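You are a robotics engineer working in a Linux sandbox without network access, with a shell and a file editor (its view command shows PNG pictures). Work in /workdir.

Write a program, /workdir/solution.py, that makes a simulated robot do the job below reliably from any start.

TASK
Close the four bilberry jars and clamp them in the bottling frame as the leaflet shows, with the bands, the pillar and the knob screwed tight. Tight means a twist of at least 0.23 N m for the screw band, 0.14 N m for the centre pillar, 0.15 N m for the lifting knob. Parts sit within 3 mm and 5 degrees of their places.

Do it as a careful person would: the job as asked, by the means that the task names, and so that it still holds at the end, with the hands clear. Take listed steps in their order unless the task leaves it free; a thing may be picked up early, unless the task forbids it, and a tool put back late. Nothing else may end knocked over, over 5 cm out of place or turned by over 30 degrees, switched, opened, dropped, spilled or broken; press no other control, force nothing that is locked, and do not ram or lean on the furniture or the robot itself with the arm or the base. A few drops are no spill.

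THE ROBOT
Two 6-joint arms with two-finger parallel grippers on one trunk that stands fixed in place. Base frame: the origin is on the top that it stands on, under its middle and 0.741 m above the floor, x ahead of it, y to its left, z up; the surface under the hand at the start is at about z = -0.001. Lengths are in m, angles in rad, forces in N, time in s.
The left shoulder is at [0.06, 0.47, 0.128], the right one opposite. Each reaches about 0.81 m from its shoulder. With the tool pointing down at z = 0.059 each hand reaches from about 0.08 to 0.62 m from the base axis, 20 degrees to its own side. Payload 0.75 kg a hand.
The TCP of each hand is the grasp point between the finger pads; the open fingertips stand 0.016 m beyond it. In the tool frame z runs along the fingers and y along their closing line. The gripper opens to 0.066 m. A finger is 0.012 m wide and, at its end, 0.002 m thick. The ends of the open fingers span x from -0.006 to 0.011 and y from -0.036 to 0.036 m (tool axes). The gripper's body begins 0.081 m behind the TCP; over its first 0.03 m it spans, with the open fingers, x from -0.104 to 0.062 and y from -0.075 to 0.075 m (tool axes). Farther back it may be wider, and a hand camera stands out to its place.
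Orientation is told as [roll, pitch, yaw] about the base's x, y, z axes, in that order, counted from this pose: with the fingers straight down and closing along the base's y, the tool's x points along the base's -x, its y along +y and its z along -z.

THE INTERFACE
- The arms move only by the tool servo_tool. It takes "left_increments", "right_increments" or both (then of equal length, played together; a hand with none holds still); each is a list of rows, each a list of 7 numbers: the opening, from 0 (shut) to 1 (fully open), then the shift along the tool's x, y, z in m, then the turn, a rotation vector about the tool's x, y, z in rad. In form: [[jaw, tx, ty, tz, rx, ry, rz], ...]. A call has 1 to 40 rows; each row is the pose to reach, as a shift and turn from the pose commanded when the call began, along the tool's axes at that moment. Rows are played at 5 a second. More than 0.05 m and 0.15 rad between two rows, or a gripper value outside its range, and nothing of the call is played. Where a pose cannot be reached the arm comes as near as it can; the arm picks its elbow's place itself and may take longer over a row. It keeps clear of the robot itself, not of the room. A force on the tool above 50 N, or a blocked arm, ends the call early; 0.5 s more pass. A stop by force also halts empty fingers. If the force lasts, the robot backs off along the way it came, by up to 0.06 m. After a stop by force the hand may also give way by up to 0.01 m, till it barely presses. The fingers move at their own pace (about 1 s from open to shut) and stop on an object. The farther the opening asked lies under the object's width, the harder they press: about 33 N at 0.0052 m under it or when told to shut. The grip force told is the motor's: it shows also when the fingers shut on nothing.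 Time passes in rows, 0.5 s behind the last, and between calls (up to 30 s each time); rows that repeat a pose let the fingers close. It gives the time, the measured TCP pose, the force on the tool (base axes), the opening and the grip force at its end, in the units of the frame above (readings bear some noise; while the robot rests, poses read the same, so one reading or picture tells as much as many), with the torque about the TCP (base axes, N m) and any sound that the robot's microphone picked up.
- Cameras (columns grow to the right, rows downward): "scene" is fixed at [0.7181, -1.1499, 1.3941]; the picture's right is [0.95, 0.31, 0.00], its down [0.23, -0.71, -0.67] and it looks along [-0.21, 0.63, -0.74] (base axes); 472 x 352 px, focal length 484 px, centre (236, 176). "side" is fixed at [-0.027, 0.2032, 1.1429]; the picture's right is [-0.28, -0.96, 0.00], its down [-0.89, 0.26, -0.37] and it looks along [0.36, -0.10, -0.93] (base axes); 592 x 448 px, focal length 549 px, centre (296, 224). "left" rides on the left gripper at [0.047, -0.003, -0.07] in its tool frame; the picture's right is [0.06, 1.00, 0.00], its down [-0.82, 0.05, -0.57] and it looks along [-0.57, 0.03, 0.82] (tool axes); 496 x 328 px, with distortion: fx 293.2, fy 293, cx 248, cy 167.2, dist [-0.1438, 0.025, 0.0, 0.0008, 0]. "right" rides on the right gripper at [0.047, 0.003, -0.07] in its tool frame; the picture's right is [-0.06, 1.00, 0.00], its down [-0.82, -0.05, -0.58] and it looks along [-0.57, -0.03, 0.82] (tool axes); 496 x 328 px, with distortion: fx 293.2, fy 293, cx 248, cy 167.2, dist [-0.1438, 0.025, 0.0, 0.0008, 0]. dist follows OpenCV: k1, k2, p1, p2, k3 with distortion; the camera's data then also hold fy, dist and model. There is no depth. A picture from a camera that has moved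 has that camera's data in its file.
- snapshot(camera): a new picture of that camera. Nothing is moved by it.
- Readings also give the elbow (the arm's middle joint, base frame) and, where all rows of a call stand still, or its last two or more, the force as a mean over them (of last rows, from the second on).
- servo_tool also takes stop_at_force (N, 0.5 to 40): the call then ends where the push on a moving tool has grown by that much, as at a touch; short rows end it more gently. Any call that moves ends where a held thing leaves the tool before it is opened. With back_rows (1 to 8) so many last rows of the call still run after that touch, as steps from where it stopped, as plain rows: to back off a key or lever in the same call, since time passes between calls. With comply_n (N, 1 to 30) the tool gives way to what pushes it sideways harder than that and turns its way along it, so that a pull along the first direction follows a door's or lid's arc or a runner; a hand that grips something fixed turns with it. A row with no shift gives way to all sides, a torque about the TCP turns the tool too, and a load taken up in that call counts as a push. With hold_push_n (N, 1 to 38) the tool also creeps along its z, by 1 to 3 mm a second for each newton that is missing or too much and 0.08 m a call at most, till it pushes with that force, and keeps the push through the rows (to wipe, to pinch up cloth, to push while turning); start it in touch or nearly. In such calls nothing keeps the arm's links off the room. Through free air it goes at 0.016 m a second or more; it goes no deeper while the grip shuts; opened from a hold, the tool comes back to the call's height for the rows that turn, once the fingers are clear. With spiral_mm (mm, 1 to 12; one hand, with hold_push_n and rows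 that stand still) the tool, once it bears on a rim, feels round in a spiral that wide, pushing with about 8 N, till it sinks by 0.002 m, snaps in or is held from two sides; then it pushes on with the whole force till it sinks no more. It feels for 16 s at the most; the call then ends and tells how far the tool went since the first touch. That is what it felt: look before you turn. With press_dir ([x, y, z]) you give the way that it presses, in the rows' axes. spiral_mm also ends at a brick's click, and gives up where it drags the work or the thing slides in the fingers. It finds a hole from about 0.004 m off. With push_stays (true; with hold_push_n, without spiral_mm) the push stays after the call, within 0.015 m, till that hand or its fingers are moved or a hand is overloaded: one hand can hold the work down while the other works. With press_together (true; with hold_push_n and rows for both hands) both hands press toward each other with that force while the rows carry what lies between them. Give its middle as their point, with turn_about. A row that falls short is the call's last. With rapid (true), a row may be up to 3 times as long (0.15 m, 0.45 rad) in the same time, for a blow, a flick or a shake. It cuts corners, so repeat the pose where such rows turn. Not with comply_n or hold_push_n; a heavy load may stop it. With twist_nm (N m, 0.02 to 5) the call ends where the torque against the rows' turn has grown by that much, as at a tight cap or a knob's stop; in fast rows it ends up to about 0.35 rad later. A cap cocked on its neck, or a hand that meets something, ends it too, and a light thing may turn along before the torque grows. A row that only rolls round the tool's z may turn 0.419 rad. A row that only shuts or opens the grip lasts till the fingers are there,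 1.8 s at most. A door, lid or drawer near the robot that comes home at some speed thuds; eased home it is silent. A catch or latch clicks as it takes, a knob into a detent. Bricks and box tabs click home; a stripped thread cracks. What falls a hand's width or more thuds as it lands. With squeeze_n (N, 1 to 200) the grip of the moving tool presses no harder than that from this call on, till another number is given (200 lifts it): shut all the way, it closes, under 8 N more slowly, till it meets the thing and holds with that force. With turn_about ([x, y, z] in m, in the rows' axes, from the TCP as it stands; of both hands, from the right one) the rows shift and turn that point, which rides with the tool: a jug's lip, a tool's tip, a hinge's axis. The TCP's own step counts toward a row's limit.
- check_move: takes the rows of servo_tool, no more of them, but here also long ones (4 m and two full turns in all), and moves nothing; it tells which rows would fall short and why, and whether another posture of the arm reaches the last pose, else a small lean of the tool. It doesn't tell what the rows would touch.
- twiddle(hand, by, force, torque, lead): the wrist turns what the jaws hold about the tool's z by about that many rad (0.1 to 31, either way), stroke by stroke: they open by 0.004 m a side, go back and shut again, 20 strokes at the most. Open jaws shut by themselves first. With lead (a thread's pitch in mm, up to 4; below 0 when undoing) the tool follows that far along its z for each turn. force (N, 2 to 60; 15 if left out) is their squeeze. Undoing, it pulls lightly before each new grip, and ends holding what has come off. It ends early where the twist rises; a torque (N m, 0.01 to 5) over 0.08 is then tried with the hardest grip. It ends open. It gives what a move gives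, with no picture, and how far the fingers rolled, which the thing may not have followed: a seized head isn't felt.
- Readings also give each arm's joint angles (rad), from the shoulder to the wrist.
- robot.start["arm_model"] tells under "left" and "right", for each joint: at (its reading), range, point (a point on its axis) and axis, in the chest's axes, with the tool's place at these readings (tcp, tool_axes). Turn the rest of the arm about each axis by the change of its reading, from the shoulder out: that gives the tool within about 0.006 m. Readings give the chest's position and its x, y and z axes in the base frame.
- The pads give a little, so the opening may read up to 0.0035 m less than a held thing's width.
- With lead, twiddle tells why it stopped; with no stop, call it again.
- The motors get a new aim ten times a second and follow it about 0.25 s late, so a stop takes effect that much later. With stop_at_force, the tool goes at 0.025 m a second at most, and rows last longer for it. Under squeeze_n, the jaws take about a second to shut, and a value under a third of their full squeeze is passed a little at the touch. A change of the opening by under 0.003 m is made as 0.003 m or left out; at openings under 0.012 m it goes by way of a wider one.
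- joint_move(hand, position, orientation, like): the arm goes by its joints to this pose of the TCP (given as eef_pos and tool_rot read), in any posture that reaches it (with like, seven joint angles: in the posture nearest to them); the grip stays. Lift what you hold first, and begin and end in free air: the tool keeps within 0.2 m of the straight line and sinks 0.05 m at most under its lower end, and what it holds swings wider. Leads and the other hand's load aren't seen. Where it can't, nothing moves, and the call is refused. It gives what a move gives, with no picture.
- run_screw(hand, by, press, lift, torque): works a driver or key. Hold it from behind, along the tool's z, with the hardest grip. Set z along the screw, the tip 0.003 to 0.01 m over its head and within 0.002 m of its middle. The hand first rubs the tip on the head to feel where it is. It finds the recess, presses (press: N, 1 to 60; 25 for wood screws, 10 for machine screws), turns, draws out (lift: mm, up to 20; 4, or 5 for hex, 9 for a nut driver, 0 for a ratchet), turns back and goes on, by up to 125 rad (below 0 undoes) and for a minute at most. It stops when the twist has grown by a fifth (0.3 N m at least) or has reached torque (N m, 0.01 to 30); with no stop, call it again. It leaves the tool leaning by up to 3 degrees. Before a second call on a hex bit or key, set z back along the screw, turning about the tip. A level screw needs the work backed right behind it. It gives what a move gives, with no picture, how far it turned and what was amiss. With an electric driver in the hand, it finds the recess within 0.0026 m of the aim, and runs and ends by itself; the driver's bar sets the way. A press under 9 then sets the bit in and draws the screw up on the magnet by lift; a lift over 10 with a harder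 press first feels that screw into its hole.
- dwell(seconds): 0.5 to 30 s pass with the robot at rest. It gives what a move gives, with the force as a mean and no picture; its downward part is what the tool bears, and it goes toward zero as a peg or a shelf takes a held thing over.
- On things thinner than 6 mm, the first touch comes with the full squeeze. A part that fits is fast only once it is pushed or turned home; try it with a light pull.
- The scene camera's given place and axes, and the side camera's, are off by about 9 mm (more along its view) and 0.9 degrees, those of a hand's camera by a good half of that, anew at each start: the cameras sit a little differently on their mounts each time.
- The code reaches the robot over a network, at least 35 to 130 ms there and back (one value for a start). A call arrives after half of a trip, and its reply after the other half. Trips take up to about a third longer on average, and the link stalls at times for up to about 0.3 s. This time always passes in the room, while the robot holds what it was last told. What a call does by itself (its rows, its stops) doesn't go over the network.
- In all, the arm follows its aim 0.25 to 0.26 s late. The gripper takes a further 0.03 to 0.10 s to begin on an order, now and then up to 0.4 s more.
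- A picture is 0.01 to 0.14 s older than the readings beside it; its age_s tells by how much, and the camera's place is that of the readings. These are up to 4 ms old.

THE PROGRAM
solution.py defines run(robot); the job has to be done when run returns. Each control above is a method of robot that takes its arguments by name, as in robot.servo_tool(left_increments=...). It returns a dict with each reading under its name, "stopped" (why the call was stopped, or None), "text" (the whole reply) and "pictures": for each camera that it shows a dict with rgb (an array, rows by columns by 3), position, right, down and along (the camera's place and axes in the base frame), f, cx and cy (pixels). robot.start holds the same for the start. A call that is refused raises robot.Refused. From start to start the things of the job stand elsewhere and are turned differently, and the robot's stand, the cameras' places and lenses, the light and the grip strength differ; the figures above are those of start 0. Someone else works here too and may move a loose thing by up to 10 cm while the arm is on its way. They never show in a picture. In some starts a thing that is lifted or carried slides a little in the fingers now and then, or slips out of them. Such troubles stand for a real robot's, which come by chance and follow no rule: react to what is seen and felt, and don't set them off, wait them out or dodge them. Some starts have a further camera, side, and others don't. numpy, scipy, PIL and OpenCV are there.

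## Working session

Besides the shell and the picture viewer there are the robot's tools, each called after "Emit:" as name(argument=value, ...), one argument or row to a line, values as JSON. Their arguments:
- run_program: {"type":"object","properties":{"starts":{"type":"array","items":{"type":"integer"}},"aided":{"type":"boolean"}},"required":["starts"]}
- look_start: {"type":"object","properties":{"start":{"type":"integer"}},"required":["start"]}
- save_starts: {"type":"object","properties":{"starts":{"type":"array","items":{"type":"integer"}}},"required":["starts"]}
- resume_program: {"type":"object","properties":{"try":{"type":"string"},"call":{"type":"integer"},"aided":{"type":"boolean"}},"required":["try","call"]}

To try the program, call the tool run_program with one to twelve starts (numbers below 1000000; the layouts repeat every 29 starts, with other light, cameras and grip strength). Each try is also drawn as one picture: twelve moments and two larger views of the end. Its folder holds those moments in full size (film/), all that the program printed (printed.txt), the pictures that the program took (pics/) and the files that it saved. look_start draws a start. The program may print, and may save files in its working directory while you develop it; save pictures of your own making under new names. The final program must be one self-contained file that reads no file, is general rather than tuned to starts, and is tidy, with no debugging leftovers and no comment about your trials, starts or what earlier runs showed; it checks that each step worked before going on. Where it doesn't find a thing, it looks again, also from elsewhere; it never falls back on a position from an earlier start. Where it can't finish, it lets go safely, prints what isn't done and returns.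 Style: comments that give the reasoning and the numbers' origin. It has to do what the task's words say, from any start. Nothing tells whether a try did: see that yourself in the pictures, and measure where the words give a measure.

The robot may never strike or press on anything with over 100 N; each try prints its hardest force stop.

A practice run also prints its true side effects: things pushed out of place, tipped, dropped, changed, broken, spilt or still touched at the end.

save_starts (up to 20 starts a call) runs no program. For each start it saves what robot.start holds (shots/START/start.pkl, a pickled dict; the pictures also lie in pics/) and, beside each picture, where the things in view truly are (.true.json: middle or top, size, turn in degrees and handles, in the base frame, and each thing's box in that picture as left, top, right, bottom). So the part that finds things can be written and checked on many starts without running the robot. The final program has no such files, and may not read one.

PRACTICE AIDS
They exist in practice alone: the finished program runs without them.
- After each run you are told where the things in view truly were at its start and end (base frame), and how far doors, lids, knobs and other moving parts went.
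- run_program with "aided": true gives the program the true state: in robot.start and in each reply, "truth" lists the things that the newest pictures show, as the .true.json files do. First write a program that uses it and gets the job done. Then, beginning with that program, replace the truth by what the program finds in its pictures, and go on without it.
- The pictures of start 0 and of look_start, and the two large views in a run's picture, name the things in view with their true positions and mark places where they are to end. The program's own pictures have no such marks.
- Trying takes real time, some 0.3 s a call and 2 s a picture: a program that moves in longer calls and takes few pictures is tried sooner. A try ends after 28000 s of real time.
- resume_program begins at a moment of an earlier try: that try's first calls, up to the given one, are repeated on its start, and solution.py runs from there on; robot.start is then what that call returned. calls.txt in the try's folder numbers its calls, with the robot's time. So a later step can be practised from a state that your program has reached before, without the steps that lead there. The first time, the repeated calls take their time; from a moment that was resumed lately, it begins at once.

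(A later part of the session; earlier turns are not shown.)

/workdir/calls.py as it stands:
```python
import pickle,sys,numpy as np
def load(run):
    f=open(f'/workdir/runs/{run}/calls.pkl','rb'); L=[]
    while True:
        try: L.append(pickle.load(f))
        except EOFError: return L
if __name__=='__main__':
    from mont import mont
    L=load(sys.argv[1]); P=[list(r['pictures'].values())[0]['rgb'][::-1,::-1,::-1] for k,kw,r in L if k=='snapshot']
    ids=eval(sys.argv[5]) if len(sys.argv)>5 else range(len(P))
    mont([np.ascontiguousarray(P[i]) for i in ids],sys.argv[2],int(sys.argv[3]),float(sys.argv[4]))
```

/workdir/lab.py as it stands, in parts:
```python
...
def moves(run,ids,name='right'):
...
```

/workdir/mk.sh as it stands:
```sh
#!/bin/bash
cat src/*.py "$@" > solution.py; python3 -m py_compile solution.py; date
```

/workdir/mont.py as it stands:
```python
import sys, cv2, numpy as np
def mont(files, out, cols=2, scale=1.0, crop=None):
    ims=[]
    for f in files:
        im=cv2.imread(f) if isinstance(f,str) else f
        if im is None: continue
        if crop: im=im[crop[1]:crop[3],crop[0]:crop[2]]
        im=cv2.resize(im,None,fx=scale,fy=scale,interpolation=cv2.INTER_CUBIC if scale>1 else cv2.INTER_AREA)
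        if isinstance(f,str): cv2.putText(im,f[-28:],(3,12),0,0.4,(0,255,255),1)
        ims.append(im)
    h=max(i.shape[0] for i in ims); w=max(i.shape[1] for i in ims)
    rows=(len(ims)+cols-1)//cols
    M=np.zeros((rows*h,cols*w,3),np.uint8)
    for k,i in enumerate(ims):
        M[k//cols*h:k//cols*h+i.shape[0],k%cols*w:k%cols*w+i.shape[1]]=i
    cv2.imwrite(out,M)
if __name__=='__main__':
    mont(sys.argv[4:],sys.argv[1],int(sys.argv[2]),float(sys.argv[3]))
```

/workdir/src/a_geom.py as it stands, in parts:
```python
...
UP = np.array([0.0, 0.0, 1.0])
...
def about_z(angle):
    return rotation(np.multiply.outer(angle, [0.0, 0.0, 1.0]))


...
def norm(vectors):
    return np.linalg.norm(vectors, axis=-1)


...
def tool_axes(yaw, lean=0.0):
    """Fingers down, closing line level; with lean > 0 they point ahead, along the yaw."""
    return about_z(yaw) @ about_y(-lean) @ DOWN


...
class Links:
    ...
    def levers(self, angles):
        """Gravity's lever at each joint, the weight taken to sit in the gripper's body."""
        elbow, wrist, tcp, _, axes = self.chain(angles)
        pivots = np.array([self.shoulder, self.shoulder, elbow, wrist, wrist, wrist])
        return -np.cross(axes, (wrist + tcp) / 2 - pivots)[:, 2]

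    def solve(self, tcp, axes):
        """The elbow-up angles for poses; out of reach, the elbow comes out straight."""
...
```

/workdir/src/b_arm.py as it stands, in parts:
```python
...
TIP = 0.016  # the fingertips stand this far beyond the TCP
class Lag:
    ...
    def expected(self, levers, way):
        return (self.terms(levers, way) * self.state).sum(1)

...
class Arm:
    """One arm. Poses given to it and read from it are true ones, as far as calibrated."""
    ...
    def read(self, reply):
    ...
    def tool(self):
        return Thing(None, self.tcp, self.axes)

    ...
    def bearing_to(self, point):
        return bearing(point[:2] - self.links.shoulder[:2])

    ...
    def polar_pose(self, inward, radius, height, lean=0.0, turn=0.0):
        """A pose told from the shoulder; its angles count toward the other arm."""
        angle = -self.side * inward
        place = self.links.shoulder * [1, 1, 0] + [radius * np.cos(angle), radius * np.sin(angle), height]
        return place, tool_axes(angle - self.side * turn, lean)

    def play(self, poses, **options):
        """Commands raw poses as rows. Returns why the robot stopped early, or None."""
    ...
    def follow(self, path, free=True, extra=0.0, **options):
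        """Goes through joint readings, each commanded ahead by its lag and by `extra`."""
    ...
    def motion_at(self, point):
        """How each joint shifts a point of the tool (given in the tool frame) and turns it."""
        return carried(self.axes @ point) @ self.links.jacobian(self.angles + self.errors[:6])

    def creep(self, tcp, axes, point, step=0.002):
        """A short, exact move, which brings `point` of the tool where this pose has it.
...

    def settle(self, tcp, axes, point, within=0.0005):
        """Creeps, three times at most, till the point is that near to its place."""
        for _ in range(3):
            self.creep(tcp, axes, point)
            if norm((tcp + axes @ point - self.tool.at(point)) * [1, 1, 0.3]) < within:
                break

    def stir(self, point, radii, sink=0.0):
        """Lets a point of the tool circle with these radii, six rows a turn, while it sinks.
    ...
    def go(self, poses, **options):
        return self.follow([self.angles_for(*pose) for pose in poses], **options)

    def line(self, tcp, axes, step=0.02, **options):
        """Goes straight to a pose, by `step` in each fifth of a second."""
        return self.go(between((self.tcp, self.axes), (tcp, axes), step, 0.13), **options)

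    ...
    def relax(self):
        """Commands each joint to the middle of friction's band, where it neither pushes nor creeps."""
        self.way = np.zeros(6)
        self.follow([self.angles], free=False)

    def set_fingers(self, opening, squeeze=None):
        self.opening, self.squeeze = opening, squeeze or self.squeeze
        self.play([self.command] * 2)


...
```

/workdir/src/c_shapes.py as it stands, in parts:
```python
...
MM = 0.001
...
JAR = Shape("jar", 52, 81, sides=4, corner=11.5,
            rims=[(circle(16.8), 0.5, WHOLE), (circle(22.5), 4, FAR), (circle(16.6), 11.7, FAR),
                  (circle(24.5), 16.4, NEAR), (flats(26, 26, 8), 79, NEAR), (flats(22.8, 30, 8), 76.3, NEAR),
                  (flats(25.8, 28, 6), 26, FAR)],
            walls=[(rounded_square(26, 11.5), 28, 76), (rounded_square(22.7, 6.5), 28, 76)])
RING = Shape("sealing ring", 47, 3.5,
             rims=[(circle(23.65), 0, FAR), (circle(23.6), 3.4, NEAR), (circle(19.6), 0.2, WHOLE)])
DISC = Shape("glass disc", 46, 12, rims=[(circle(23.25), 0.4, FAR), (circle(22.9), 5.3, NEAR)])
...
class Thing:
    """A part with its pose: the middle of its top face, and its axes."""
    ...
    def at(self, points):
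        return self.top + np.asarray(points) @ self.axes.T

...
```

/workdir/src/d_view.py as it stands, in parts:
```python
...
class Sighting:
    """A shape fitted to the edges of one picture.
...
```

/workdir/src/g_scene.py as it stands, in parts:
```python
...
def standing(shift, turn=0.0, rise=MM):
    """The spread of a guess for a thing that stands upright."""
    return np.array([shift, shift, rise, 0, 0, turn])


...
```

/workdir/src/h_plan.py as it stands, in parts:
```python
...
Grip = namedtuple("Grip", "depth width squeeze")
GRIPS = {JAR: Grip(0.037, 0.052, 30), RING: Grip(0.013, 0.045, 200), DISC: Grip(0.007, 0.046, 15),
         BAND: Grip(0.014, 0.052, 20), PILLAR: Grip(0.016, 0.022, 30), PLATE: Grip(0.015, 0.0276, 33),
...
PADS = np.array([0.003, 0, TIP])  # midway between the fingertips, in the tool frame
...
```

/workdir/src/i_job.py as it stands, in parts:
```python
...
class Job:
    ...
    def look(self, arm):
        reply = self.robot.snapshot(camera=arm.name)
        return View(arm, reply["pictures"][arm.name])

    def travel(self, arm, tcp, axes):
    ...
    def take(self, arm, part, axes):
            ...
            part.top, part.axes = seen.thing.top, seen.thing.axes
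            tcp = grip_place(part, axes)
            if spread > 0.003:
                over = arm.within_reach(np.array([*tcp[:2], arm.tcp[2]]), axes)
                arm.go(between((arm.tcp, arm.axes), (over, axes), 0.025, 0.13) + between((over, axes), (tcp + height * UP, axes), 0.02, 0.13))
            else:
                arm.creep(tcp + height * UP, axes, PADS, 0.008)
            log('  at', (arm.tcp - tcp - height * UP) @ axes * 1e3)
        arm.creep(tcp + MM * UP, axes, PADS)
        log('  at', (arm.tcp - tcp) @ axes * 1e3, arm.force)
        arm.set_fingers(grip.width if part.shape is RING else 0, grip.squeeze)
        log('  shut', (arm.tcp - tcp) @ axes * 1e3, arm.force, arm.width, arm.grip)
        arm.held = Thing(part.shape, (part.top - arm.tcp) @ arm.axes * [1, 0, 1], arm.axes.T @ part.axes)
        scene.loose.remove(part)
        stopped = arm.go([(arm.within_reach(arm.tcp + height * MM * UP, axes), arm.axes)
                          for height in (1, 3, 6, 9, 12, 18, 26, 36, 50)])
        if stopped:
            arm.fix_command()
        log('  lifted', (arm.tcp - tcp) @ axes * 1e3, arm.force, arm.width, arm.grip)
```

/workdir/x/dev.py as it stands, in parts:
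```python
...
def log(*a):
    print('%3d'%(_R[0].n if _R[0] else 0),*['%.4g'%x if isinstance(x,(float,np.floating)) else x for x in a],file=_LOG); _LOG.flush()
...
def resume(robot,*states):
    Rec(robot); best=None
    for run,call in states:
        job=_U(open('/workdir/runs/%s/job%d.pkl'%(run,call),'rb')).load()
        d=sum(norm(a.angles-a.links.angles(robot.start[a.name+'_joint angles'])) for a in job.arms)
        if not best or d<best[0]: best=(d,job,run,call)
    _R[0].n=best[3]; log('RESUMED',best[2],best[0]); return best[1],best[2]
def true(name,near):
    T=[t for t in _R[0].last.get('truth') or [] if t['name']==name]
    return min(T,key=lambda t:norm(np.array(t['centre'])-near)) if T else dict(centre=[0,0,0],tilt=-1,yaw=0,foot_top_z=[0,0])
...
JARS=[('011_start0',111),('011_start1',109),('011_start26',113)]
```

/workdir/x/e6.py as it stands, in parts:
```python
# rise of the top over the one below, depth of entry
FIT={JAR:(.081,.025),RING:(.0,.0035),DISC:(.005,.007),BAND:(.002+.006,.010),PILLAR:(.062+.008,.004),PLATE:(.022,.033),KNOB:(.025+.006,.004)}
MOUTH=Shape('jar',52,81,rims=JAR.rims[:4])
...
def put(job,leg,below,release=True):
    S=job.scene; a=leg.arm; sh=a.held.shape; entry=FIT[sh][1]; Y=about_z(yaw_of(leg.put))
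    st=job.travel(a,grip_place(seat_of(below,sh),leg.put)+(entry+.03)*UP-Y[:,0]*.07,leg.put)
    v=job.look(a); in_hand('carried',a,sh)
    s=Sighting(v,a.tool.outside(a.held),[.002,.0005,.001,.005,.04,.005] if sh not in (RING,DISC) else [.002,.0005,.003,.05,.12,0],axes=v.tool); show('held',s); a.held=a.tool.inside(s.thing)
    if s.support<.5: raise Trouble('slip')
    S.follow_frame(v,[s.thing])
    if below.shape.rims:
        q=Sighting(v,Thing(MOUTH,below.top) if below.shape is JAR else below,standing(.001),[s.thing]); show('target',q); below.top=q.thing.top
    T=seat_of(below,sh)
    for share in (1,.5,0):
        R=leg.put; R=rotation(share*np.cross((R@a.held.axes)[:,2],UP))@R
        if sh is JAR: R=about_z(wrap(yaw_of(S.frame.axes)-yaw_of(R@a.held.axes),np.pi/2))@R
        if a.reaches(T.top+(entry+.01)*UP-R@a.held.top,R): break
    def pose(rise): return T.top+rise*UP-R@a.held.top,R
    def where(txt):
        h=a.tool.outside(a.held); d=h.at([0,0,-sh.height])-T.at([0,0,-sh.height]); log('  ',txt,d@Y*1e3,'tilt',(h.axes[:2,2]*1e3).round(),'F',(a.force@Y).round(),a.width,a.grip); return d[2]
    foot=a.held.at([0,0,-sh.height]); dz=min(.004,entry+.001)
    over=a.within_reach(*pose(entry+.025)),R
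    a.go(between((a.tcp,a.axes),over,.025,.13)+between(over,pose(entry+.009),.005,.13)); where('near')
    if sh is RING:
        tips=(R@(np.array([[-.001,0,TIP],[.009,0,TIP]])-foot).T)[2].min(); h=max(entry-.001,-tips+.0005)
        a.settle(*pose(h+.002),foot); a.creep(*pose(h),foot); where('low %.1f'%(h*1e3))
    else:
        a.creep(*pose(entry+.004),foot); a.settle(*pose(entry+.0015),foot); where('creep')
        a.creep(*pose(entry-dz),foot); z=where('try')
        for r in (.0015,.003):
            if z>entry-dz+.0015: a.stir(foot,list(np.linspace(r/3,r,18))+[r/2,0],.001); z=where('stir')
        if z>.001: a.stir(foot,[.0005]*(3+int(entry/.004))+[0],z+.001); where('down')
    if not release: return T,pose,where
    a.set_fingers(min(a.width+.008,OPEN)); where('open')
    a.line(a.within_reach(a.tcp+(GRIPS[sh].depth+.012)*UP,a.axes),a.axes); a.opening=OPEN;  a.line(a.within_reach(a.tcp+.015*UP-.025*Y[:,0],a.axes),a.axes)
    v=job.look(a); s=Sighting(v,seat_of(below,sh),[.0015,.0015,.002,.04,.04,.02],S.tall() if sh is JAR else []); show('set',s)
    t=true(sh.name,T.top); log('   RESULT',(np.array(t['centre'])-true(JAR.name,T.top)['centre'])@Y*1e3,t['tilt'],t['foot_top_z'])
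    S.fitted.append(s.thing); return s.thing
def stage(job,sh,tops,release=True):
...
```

```bash
cd /workdir && ./lg 024
```

```text
111 RESUMED 011_start0 0.003464
140 3 2 1 dq [0 7 0 0 6 1 0 0 7 0 0 0 7 0 1 -9 1 0 0 0 -8 0 0 0 -7 0] lag [3 4 6 1 -5 0 -2]
166 3 6 3 dq [0 7 7 5 7 6 7 5 7 7 7 7 0 0 -9 0 -8 -9 0 -9 -7 -9 0 -8 -7 -9] lag [-2 0 -1 5 -3 -2 1]
192 3 2 12 dq [0 -1 7 0 0 0 7 0 0 7 0 0 0 0 0 0 0 0 -7 0 0 0 -7 0 -2 0] lag [1 2 4 6 -2 -2 -4]
218 0 1 1 dq [0 0 0 0 0 0 5 1 0 2 1 1 0 0 0 0 0 0 0 -1 -2 0 -1 -2 0 -3] lag [0 2 2 2 -3 -4 -2]
244 4 2 1 dq [0 0 0 -3 8 0 0 -1 8 0 0 0 9 0 -5 0 0 0 -5 0 0 -4 0 -2 0 0] lag [-4 5 7 -1 -6 -8 -10]
270 2 2 1 dq [0 -1 2 6 5 3 1 0 5 2 1 0 0 2 0 -1 -5 -1 0 0 -7 2 -1 -2 -3 -4] lag [-10 -11 -9 -7 -16 -15 -13]
296 1 3 1 dq [0 -1 6 0 0 1 8 0 4 0 7 2 -1 0 1 3 1 0 -1 1 0 1 -1 0 0 0] lag [-10 -4 -2 1 -36 -39 -42]
322 0 3 2 dq [1 1 5 2 3 0 9 0 2 3 4 4 2 0 -1 -4 -4 -1 -2 -4 -6 -1 -1 -5 -2 -3] lag [-2 2 1 3 0 -1 -1]
322 1 3 2 dq [-2 0 -1 1 1 -1 1 -1 0 0 -1 1 5 0 -1 1 -1 0 -1 1 0 1 -2 2 -1 0] lag [-42 -7 -4 -7 -39 -41 -44]
322 2 3 2 dq [2 0 4 0 2 10 -1 4 1 0 15 -1 -2 2 1 -2 -5 -6 1 -1 1 -2 -6 -4 -8 -1] lag [-7 -11 -7 -2 -14 -9 -11]
322 3 3 2 dq [7 0 0 9 -2 8 -1 6 2 -2 7 1 7 0 -9 1 -2 -9 -2 1 -1 -7 -2 1 -9 2] lag [2 1 3 -2 -5 1 -4]
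322 4 3 2 dq [-3 0 5 3 4 -1 4 2 1 7 0 10 4 -1 0 -2 -4 0 -5 -4 -8 1 -3 -8 4 -3] lag [-3 8 1 1 3 -4 -4]
```

```bash
cd /workdir
cat > x/r.py <<'E'
def run(robot):
    job,name=resume(robot,*JARS); S=job.scene; a=job.arms[1]; rng=np.random.default_rng(1)
    job.travel(a,*a.polar_pose(.3,.5,.2,.2)); a.line(*a.polar_pose(.3,.5,.17,.2)); a.relax()
    def q(): return a.links.solve(*a.read_pose)
    c0=a.links.solve(*a.command); w=np.array([0,0,0,1,1,0])
    for prof in [(12,12,0,0),(20,20,0,0),(20,20,10,0,0),(16,0,0),(-16,0,0),(14,-11,8,-6,4,-2,0,0)]:
        E=[]
        for k in range(10):
            c=c0+w*rng.uniform(-.008,.008,6); a.play([a.links.pose(c+w*d*MM) for d in prof]); E.append((c-q())*1e3)
        log(prof,'mean',np.mean(E,0).round(1),'sd',np.std(E,0).round(1))
    j=min(job.tops,key=lambda t:norm(t.top-a.links.shoulder)); R=tool_axes(a.bearing_to(j.top))
    job.travel(a,j.top+.03*UP-R@PADS,R); j=Sighting(job.look(a),Thing(MOUTH,j.top),standing(.001)).thing
    for d in (.001,.004,.007,.010,.012,.014,.017):
        a.creep(j.top-d*UP-R@PADS,R,PADS); a.set_fingers(0,10); log('neck',(j.top-a.tool.at(PADS))@R*1e3,a.width,a.grip); a.set_fingers(.056)
E
./mk.sh x/dev.py x/e6.py x/r.py
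```

```text
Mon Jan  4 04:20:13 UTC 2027
```

Emit:
resume_program(
  try="011_start0",
  call=111,
)

```text
start 0: the program ran to its end; ended at 332 s after 87 calls; force stops 0; side effects: none; picture: runs/025_start0/film.png
truly, at the start (base frame, m): bottling frame middle [0.336, 0.044, 0.022], turned -77.0 degrees; bilberry jar middle [0.097, 0.101, 0.039], turned -65.0 degrees; sealing ring middle [0.311, -0.131, 0.025], turned -82.0 degrees; glass disc middle [0.398, -0.201, 0.005], turned -79.0 degrees; bilberry jar middle [0.37, 0.318, 0.039], turned 172.0 degrees; sealing ring middle [0.384, -0.12, 0.025], turned -82.0 degrees; glass disc middle [0.136, -0.07, 0.005], turned -42.0 degrees; bilberry jar middle [0.463, 0.28, 0.039], turned -136.0 degrees; sealing ring middle [0.458, -0.109, 0.025], turned -82.0 degrees; glass disc middle [0.35, -0.382, 0.005], turned -72.0 degrees; bilberry jar middle [0.172, 0.299, 0.039], turned -47.0 degrees; sealing ring middle [0.531, -0.099, 0.025], turned -82.0 degrees; glass disc middle [0.551, -0.341, 0.005], turned -145.0 degrees; keeper plate middle [0.283, 0.486, 0.01], turned 81.0 degrees; screw band middle [0.438, -0.327, 0.009], turned 119.0 degrees; screw band middle [0.172, -0.173, 0.009], turned -28.0 degrees
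truly, at the end (base frame, m): bottling frame middle [0.336, 0.041, 0.022], turned -77.0 degrees; bilberry jar middle [0.378, 0.108, 0.046], turned -167.0 degrees; sealing ring middle [0.311, -0.131, 0.025], turned -82.0 degrees; glass disc middle [0.398, -0.201, 0.005], turned -79.0 degrees; bilberry jar middle [0.294, -0.026, 0.046], turned 103.0 degrees; sealing ring middle [0.384, -0.12, 0.025], turned -82.0 degrees; glass disc middle [0.136, -0.07, 0.005], turned -42.0 degrees; bilberry jar middle [0.269, 0.083, 0.046], turned 103.0 degrees; sealing ring middle [0.458, -0.109, 0.025], turned -82.0 degrees; glass disc middle [0.35, -0.382, 0.005], turned -72.0 degrees; bilberry jar middle [0.404, -0.001, 0.046], turned -76.0 degrees; sealing ring middle [0.531, -0.099, 0.025], turned -82.0 degrees; glass disc middle [0.551, -0.341, 0.005], turned -145.0 degrees; keeper plate middle [0.283, 0.486, 0.01], turned 81.0 degrees; screw band middle [0.438, -0.327, 0.009], turned 119.0 degrees; screw band middle [0.172, -0.173, 0.009], turned -28.0 degrees
```

```bash
cd /workdir && ./lg 025
```

```text
111 RESUMED 011_start0 0.003464
125 (12, 12, 0, 0) mean [0.7 -23.2 -4.8 -1. -5.3 0.5] sd [2. 0.6 3.2 1.3 3.9 2.5]
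135 (20, 20, 0, 0) mean [-1.5 -23.2 -5.5 0.5 -5.7 -2.1] sd [0.4 0.9 3. 2.1 4.4 2.3]
145 (20, 20, 10, 0, 0) mean [0.4 -23.2 -6.7 -1.8 -5. -1.2] sd [0.8 0.5 2.2 1.5 4.9 2.3]
155 (16, 0, 0) mean [0.2 -23.3 -7.1 -1.6 -4. -1.9] sd [0.3 0.7 2.2 2.7 3.8 1.2]
165 (-16, 0, 0) mean [-0.7 -23.4 -9.1 4.2 2.3 -2.2] sd [0.5 0.5 1.5 2.3 3.1 2.1]
175 (14, -11, 8, -6, 4, -2, 0, 0) mean [0.2 -23.4 -7.7 0.9 -0.7 -1.2] sd [0.6 0.4 2.3 1.1 2.6 1.9]
179 neck [-0.53 0.06 -2.93] 0.0413 8.7
182 neck [-0.51 -1.37 -2.97] 0.0409 9.6
185 neck [1.56 0.56 -6.3] 0.0446 9.4
188 neck [-0.62 -0.3 -10.43] 0.0446 9.6
191 neck [-0.74 -0.28 -10.52] 0.0446 9.4
194 neck [-0.57 1.23 -14.73] 0.0446 9.4
197 neck [1.26 -0.89 -16.47] 0.0446 9.7
```

```bash
cd /workdir
python3 - <<'E'
s=open('src/b_arm.py').read()
i=s.index("    def settle("); j=s.index("    def go(")
s=s[:i]+'''    def stir(self, point, aim, radius, rows, sink=0.0):
        """Lets a point of the tool spiral in on the upright line through `aim` while it sinks.
        The wrist alone does the circling, which also shakes it free of its friction."""
        motion, count = self.motion_at(point), np.arange(1, rows + 1)[:, None]
        commands = self.links.solve(*self.command)
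        commands[3:] = (self.angles + self.lag.expected(self.links.levers(self.angles), 0))[3:]
        commands = commands + count / rows * np.linalg.solve(motion, [0, 0, -sink, 0, 0, 0])
        circling = radius * (rows - count) / (rows - 1) * about_z(count[:, 0] * 0.6 * np.pi)[..., 0]
        commands[:, 3:] += (circling + (aim - self.tool.at(point)) * [1, 1, 0]) @ np.linalg.inv(motion[[0, 1, 5], 3:]).T
        self.way[3:] = 0
        return self.play([self.links.pose(command) for command in [*commands, commands[-1]]])

    def centre(self, point, aim, within=0.0005):
        """Brings a point of the tool over `aim`. The joints stick and slip in steps of some 1.5 mm,
        but a spiral from twice that ends within about 0.5 mm; a worse one is done again."""
        for _ in range(4):
            if norm((aim - self.tool.at(point))[:2]) > within:
                self.stir(point, aim, 0.0028, 8)

'''+s[j:]
open('src/b_arm.py','w').write(s)
s=open('src/h_plan.py').read()
s=s.replace("RING: Grip(0.013, 0.045, 200)","RING: Grip(0.013, 0.0453, 200)")
open('src/h_plan.py','w').write(s)
s=open('src/i_job.py').read()
s=s.replace("        arm.creep(tcp + MM * UP, axes, PADS)\n","        arm.creep(tcp + MM * UP, axes, PADS)\n        arm.centre(PADS, tcp + axes @ PADS, 0.0008)\n")
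open('src/i_job.py','w').write(s)
s=open('x/e6.py').read()
i=s.index("    if sh is RING:\n"); j=s.index("    if not release")
s=s[:i]+'''    if sh is RING:
        tips=(R@(np.array([[-.001,0,TIP],[.009,0,TIP]])-foot).T)[2].min(); entry=max(entry,-tips)
    a.creep(*pose(entry+.005),foot,.004); a.creep(*pose(entry+.002),foot); a.centre(foot,T.top); z=where('centred')
    a.stir(foot,T.top,.0025,int(min(z,.012)/.001)+4,min(z,.012)); z0=z-min(z,.012); z=where('try')
    for r in (.004,.006):
        if z>z0+.002: a.stir(foot,T.top,r,16); z=where('stir')
    if z0>.001: a.stir(foot,T.top,.002,3+int(entry/.004),z+.001); where('down')
'''+s[j:]
s=s.replace("RING:(.0,.0035)","RING:(.001,.003)").replace("pose(entry+.009)","pose(entry+.012)").replace("Y[:,0]*.07","Y[:,0]*(.07+.06*norm(leg.put[:2,2]))")
s=s.replace("(np.array(t['centre'])-true(JAR.name,T.top)['centre'])","(np.array(t['centre'])-true('bilberry jar',T.top)['centre'])")
open('x/e6.py','w').write(s)
E
cat > x/r.py <<'E'
def run(robot):
    job,name=resume(robot,*JARS); S=job.scene
    stage(job,RING,job.tops); stage(job,DISC,job.tops)
E
./mk.sh x/dev.py x/e6.py x/r.py
```

```text
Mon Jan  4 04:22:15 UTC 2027
```

Emit:
resume_program(
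  try="011_start0",
  call=111,
  aided=true,
)

```text
start 0: the program ran to its end; ended at 600 s after 194 calls; force stops 0; side effects: none; picture: runs/026_start0/film.png
truly, at the start (base frame, m): bottling frame middle [0.336, 0.044, 0.022], turned -77.0 degrees; bilberry jar middle [0.097, 0.101, 0.039], turned -65.0 degrees; sealing ring middle [0.311, -0.131, 0.025], turned -82.0 degrees; glass disc middle [0.398, -0.201, 0.005], turned -79.0 degrees; bilberry jar middle [0.37, 0.318, 0.039], turned 172.0 degrees; sealing ring middle [0.384, -0.12, 0.025], turned -82.0 degrees; glass disc middle [0.136, -0.07, 0.005], turned -42.0 degrees; bilberry jar middle [0.463, 0.28, 0.039], turned -136.0 degrees; sealing ring middle [0.458, -0.109, 0.025], turned -82.0 degrees; glass disc middle [0.35, -0.382, 0.005], turned -72.0 degrees; bilberry jar middle [0.172, 0.299, 0.039], turned -47.0 degrees; sealing ring middle [0.531, -0.099, 0.025], turned -82.0 degrees; glass disc middle [0.551, -0.341, 0.005], turned -145.0 degrees; keeper plate middle [0.283, 0.486, 0.01], turned 81.0 degrees; screw band middle [0.438, -0.327, 0.009], turned 119.0 degrees; screw band middle [0.172, -0.173, 0.009], turned -28.0 degrees
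truly, at the end (base frame, m): bottling frame middle [0.336, 0.042, 0.022], turned -77.0 degrees; bilberry jar middle [0.377, 0.109, 0.046], turned -167.0 degrees; sealing ring middle [0.346, -0.011, 0.035], turned -51.0 degrees; glass disc middle [0.284, -0.024, 0.093], turned -156.0 degrees; bilberry jar middle [0.295, -0.026, 0.046], turned 103.0 degrees; sealing ring middle [0.286, -0.027, 0.086], turned 7.0 degrees; glass disc middle [0.376, 0.109, 0.086], turned -16.0 degrees; bilberry jar middle [0.268, 0.084, 0.046], turned 103.0 degrees; sealing ring middle [0.266, 0.019, 0.035], turned 143.0 degrees; glass disc middle [0.403, 0.0, 0.086], turned -75.0 degrees; bilberry jar middle [0.403, -0.001, 0.046], turned -77.0 degrees; sealing ring middle [0.377, 0.109, 0.086], turned -31.0 degrees; glass disc middle [0.307, 0.029, 0.039], turned 100.0 degrees; keeper plate middle [0.283, 0.486, 0.01], turned 81.0 degrees; screw band middle [0.438, -0.327, 0.009], turned 119.0 degrees; screw band middle [0.172, -0.173, 0.009], turned -28.0 degrees
```

```bash
cd /workdir && ./lg 026 . "  at |SEE.*take|frame|near|lifted|SAVED|HAND"
```

```text
111 RESUMED 011_start0 0.003464
111 ===== ring right lean 0 cost 15.29
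121 shut [0.38 0.26 2.53] [-2.6 -2.4 1.6] 0.0449 0.1
124 SEE 3 held ring sup 0.84 seen 0.87 d [-0.92 -0.09 2.58] [8.27 -11.25 -0.]
124 SEE 5 target jar sup 0.75 seen 0.73 d [-0.53 0.07 -0.74] [0. 0. 0.]
127 centred [0.28 0.16 11.49] tilt [-12. 4.] F [3. -1. 3.] 0.0449 0.5
128 try [1.18 -2.28 8.9] tilt [-20. -4.] F [2. -3. 16.] 0.0455 0.9
129 stir [0.32 0.41 9.02] tilt [-18. 1.] F [-1. 1. 12.] 0.0452 0.8
130 stir [0.04 0.63 8.87] tilt [-24. 1.] F [-3. 4. 8.] 0.0455 1.9
131 open [-0.25 2.32 8.92] tilt [-20. 7.] F [-5. 8. 8.] 0.0535 0.2
134 SEE 6 set ring sup 0.91 seen 1.00 d [-1.24 4.73 1.06] [135.88 15.23 2.89]
134 RESULT [0.33 5.09 41.] 9 [0.081, 0.093]
134 ===== ring right lean 0.1 cost 20.79
141 shut [0.15 -0.38 -0.2] [0.1 0.1 2.1] 0.0449 0
144 SEE 9 held ring sup 0.86 seen 0.88 d [-0.29 -0.16 0.05] [2.71 10.63 0.]
144 SEE 11 target jar sup 0.87 seen 0.85 d [0.14 -0.07 -0.2] [0. 0. 0.]
150 centred [-0.11 0.02 14.2] tilt [-9. -11.] F [-6. -5. -3.] 0.0449 0.4
151 try [1.74 0.85 10.21] tilt [-21. -26.] F [12. 12. 12.] 0.0449 0.7
152 stir [0.61 -0.08 9.16] tilt [-18. -22.] F [9. 7. 7.] 0.0452 0.1
153 stir [0.27 -0.07 8.87] tilt [-15. -23.] F [6. 7. 4.] 0.0449 0.1
154 down [0.83 0.5 3.54] tilt [-20. -28.] F [8. 6. 5.] 0.0455 2.3
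155 open [0.51 0.49 3.05] tilt [-19. -28.] F [5. 3. 3.] 0.0538 0.1
158 SEE 12 set ring sup 0.57 seen 1.00 d [0.43 -0.2 2.05] [84.31 79.82 -9.95]
158 RESULT [-58.87 4.39 -11.] 180 [0.033, 0.037]
158 ===== ring right lean 0.2 cost 21.26
167 shut [0.14 0.11 2.05] [-5.1 -6.1 2.9] 0.0459 0.3
170 SEE 15 held ring sup 0.79 seen 0.87 d [1.57 -0.4 3.12] [1.32 -195.2 -0.]
170 SEE 17 target jar sup 0.71 seen 0.85 d [-0.24 -0.15 -0.57] [0. 0. 0.]
175 centred [0.12 -0.22 8.48] tilt [26. -204.] F [3. -3. 3.] 0.0455 0.1
176 try [1.49 -2.07 7.27] tilt [18. -216.] F [6. -6. 10.] 0.0455 0
177 stir [-1.34 0.17 5.67] tilt [25. -200.] F [6. -4. 6.] 0.0449 31.1
178 stir [-1.41 0.18 5.27] tilt [26. -202.] F [-13. 9. -1.] 0.0449 30.7
179 open [-1.5 0.31 3.88] tilt [25. -200.] F [2. -2. 3.] 0.0531 0.1
182 SEE 18 set ring sup 0.55 seen 1.00 d [1.68 -0.25 3.09] [-13.7 -3.25 2.94]
182 RESULT [-7.02 0.85 41.] 14 [0.078, 0.096]
182 ===== ring right lean 0.5 cost 33.47
191 shut [0.63 0.48 1.18] [1.4 -0.7 1.6] 0.0455 2.2
194 SEE 21 held ring sup 0.76 seen 0.92 d [-1.61 -0. 2.99] [-15.09 -8.21 -0.]
194 SEE 23 target jar sup 0.78 seen 0.38 d [-0.78 -0.73 -0.67] [0. 0. 0.]
201 centred [0.93 0.07 14.55] tilt [-22. -13.] F [7. -2. 0.] 0.0452 0.9
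202 try [0.76 -0.03 9.26] tilt [-23. -16.] F [11. -3. 3.] 0.0452 0.8
203 stir [-3.33 0.52 3.35] tilt [-13. 4.] F [6. -1. -0.] 0.0455 1.9
204 down [-0.35 0.12 2.36] tilt [-20. -13.] F [6. -2. 1.] 0.0455 2
205 open [-0.35 0.12 2.36] tilt [-20. -13.] F [4. -1. 0.] 0.0535 0
208 SEE 24 set ring sup 0.99 seen 1.00 d [-0.94 -0.09 3.19] [-0.69 8.11 0.21]
208 RESULT [0. 0. 40.] 0 [0.084, 0.088]
208 ===== glass disc left lean 0 cost 4.59
220 shut [-0.02 -2.01 3.85] [-1.5 6.9 1.4] 0.0446 12.3
223 SEE 27 held glass disc sup 0.78 seen 0.73 d [0.97 0.02 -1.55] [-0.07 6.97 -0.]
223 SEE 29 target ring sup 1.00 seen 0.56 d [-0.97 -1.29 -0.63] [0. 0. 0.]
226 centred [-0.38 -0.24 8.46] tilt [1. -9.] F [-5. -1. -0.] 0.0446 12.5
227 try [2.21 1.09 6.95] tilt [-13. 3.] F [5. 3. 16.] 0.0446 12.3
228 stir [0.73 0.26 6.86] tilt [-15. -3.] F [5. 2. 13.] 0.0446 12.3
229 stir [0.27 0.75 6.77] tilt [-18. -7.] F [-5. -3. 8.] 0.0446 12.6
230 open [0.62 0.77 6.86] tilt [-19. -5.] F [3. 2. 1.] 0.0528 0.1
233 SEE 30 set glass disc sup 0.92 seen 1.00 d [0.72 -1.47 2.57] [-5.99 27.37 0.82]
233 RESULT [-0.26 -0.97 40.] 0 [0.08, 0.093]
233 ===== glass disc right lean 0 cost 4.76
243 shut [0.23 0.21 1.84] [2. 1.9 2.4] 0.0446 13.7
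246 SEE 33 held glass disc sup 0.85 seen 0.73 d [0.54 -0.16 0.05] [12.13 -53.96 -0.]
246 SEE 35 target ring sup 0.94 seen 0.70 d [-0.5 -0.63 -0.44] [0. 0. 0.]
251 centred [-0.05 -0.14 6.73] tilt [2. 1.] F [4. 3. 8.] 0.0446 12.8
252 try [0.56 -0.02 6.2] tilt [0. -3.] F [4. 3. 15.] 0.0446 12.6
253 stir [-1.1 -1.13 6.07] tilt [5. -1.] F [4. 4. 14.] 0.0446 12.9
254 stir [0.07 0.18 6.04] tilt [2. -9.] F [5. 4. 17.] 0.0446 13.3
255 open [-1.59 -1.09 -1.66] tilt [10. 6.] F [3. 2. 3.] 0.0525 0
258 SEE 36 set glass disc sup 0.74 seen 1.00 d [2.39 3.13 -1.78] [-9.79 6.56 -0.69]
258 RESULT [-10.11 4.78 47.] 0 [0.087, 0.099]
258 ===== glass disc right lean 0.2 cost 6.04
268 shut [-0.01 0.18 -0.14] [-2.6 -0.2 2.5] 0.0449 16.2
271 SEE 39 held glass disc sup 0.77 seen 0.81 d [-1.68 -0.09 0.99] [8.69 47.69 0.]
271 SEE 41 target ring sup 0.40 seen 0.75 d [0.06 0.16 0.34] [0. 0. 0.]
277 centred [0.2 0.37 10.35] tilt [-11. 3.] F [-6. -6. -4.] 0.0449 15.7
278 try [0.88 2.82 7.36] tilt [-12. -10.] F [8. 9. 3.] 0.0449 16
279 stir [-2.06 -2.7 6.64] tilt [-11. 9.] F [4. 3. -0.] 0.0449 16.1
280 stir [-0.49 0.98 8.46] tilt [-14. -8.] F [-4. -4. -1.] 0.0449 16.2
281 open [-0.82 1.42 8.38] tilt [-13. -10.] F [-3. -3. -1.] 0.0528 0
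284 SEE 42 set glass disc sup 0.95 seen 1.00 d [-2.72 0.53 1.77] [-2.21 79.43 1.31]
284 RESULT [0.26 0.97 40.] 0 [0.079, 0.092]
284 ===== glass disc right lean 0.3 cost 6.118
291 shut [1.02 -0.02 0.95] [-2.5 0. 1.4] 0.0449 11.7
294 SEE 45 held glass disc sup 0.94 seen 0.84 d [-0.39 -0.2 -0.28] [7.92 -8.18 0.]
294 SEE 47 target ring sup 0.70 seen 0.60 d [-0.34 1.36 -0.34] [0. 0. 0.]
298 centred [0.38 0.04 10.58] tilt [1. -1.] F [7. -6. 11.] 0.0446 16.1
299 try [0.96 -0.38 9.82] tilt [-7. -14.] F [5. -8. 19.] 0.0446 15.9
300 stir [-0.32 -0.57 8.18] tilt [-8. -9.] F [-3. 1. 11.] 0.0446 15.9
301 stir [-0.06 -1.15 7.68] tilt [-8. -9.] F [3. -4. 15.] 0.0446 16.1
302 open [-1.62 0.73 -7.49] tilt [1. 18.] F [-2. 0. 3.] 0.0525 0
305 SEE 48 set glass disc sup 0.57 seen 1.00 d [1.64 1.38 3.39] [7.51 46.59 -1.97]
305 RESULT [-63.22 -23.44 -7.] 0 [0.033, 0.045]
```

```bash
cd /workdir && python3 -c "
from lab import *
L=load('026_start0')
for ids,j in ((range(125,133),(.294,-.027)),(range(149,157),(.404,-.001)),(range(171,181),(.269,.083))):
  for i in ids:
    r=L[i-111][2]; T=[t for t in r['truth'] if t['name']=='sealing ring']; t=min(T,key=lambda t:norm(np.array(t['centre'])-[*j,.08])); print(i,((np.array(t['centre'])-[*j,.086])*1e3).round(),t['tilt'],t['yaw'],r['right_gripper_width'],r['right_grasp_force'])
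"; python3 mont.py /tmp/m.png 3 0.5 runs/026_start0/seen/0{03,09,15,27,30,42}.jpg
```

```text
125 [-2.  0. 17.] 0 9.0 0.0449 0.2
126 [ 0.  0. 16.] 1 9.0 0.0449 0.2
127 [ 0.  0. 13.] 1 9.0 0.0449 0.5
128 [3. 2. 9.] 1 8.0 0.0455 0.9
129 [0. 0. 9.] 1 8.0 0.0452 0.8
130 [0. 0. 9.] 1 9.0 0.0455 1.9
131 [-2. -1.  2.] 7 8.0 0.0535 0.2
132 [-4.  0.  1.] 9 8.0 0.0535 0.0
149 [ 0.  0. 17.] 2 -82.0 0.0449 0.1
150 [ 0.  0. 16.] 1 -82.0 0.0449 0.4
151 [ 1.  2. 11.] 3 -82.0 0.0449 0.7
152 [ 0.  0. 10.] 8 -82.0 0.0452 0.1
153 [-58. -10. -51.] 180 -51.0 0.0449 0.1
154 [-58. -10. -51.] 180 -51.0 0.0455 2.3
155 [-58. -10. -51.] 180 -51.0 0.0538 0.1
156 [-58. -10. -51.] 180 -51.0 0.0538 0.1
171 [-2. -1. 37.] 13 9.0 0.0455 0.0
172 [ 0.  0. 19.] 13 9.0 0.0455 0.1
173 [ 0.  0. 16.] 13 9.0 0.0455 0.0
174 [-1. -4. 10.] 12 9.0 0.0455 0.1
175 [ 1. -2. 10.] 12 9.0 0.0455 0.1
176 [2. 0. 9.] 13 9.0 0.0455 0.0
177 [ 1. -6.  3.] 13 0.0 0.0449 31.1
178 [ 1. -7.  3.] 13 0.0 0.0449 30.7
179 [ 1. -7.  1.] 14 -1.0 0.0531 0.1
180 [ 1. -7.  1.] 14 -1.0 0.0531 0.1
```

View /tmp/m.png

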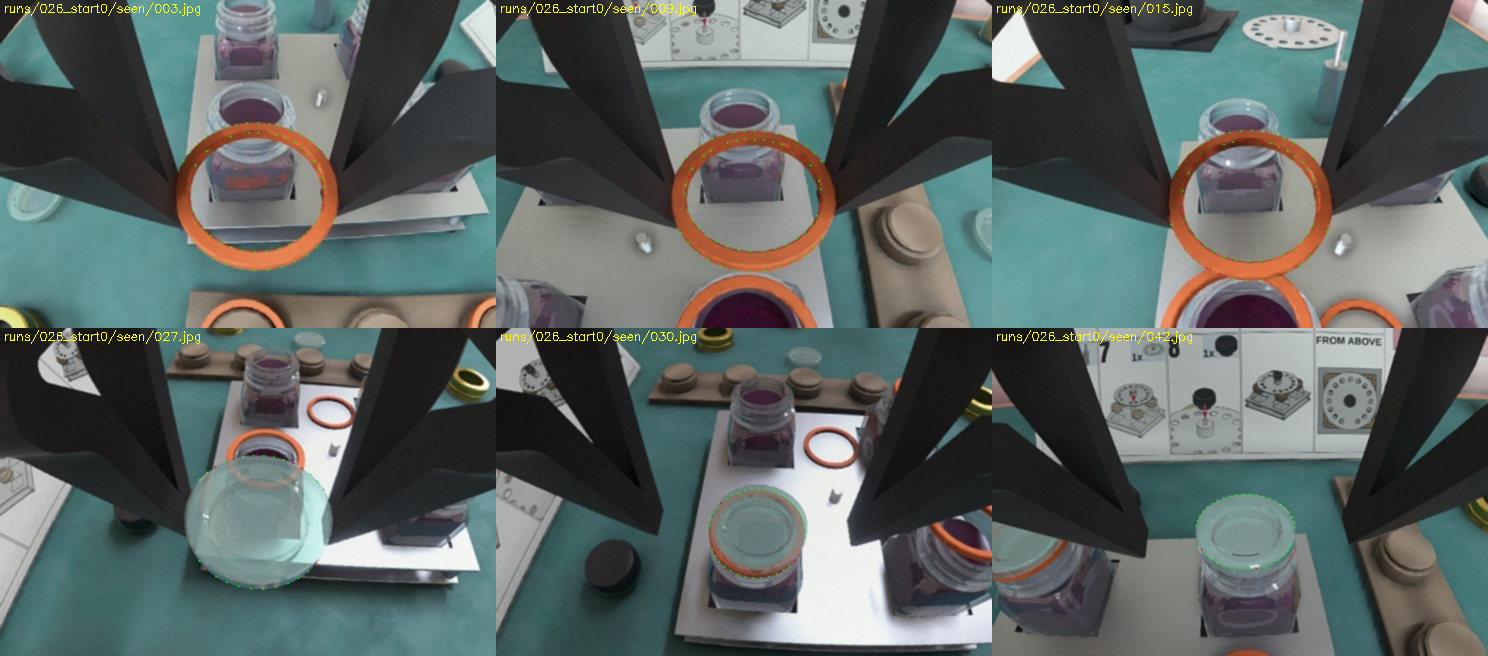

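```bash
cd /workdir
python3 - <<'E'
s=open('src/b_arm.py').read()
i=s.index("    def stir("); j=s.index("    def go(")
s=s[:i]+'''    def sway(self, point, offsets):
        """Moves a point of the tool through level offsets from where it is, by the wrist alone."""
        commands = np.tile(self.links.solve(*self.command), (len(offsets), 1))
        commands[:, 3:] = ((self.angles + self.lag.expected(self.links.levers(self.angles), 0))[3:]
                           + offsets * [1, 1, 0] @ np.linalg.inv(self.motion_at(point)[[0, 1, 5], 3:]).T)
        self.way[3:] = 0
        return self.play([self.links.pose(command) for command in [*commands, commands[-1]]])

    def stir(self, point, aim, radius, rows):
        """Lets a point of the tool spiral in on `aim`, which shakes the wrist free of its friction."""
        spiral = np.linspace(radius, 0, rows)[:, None] * about_z(np.arange(rows) * 0.6 * np.pi)[..., 0]
        return self.sway(point, aim - self.tool.at(point) + spiral)

    def centre(self, point, aim, within=0.0005):
        """Brings a point of the tool to where `lower` will take it on to `aim`.

        The joints stick and slip in steps of some 1.5 mm, but a spiral from twice that ends
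        within about 0.5 mm; a worse one is done again.
        """
        self.command = self.resting_command()
        for _ in range(5):
            here, descent = self.tool.at(point), self.motion_at(point)[:3, 1]
            start = aim + descent * (here - aim)[2] / descent[2]
            if norm(start - here) < within:
                break
            self.stir(point, start, 0.0028, 8)

    def lower(self, point, height):
        """Lowers a point of the tool to a height, or till it bears on something with some 5 N.

        The shoulder alone moves. The other joints rest in their friction, so the way is exact.
        """
        lever, push = -self.motion_at(point)[2, 1], 0.0
        shoulder = np.eye(6)[1]
        for _ in range(6):
            before = self.tool.at(point)[2]
            step = min(before - height, 0.012)
            if step < 0.0008 or push > 0.005:
                break
            self.way = shoulder.copy()
            self.follow(self.angles + np.linspace(0, step / lever, int(step / 0.003) + 2)[:, None] * shoulder,
                        False, push / lever * shoulder)
            push += step - (before - self.tool.at(point)[2])

'''+s[j:]
open('src/b_arm.py','w').write(s)
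E
sed -n '/def play/,/def nudge/p' src/b_arm.py | head -5
```

```text
    def play(self, poses, **options):
        """Commands raw poses as rows. Returns why the robot stopped early, or None."""
        if self.squeeze:
            options["squeeze_n"] = self.squeeze
        for first in range(0, len(poses), 40):
```

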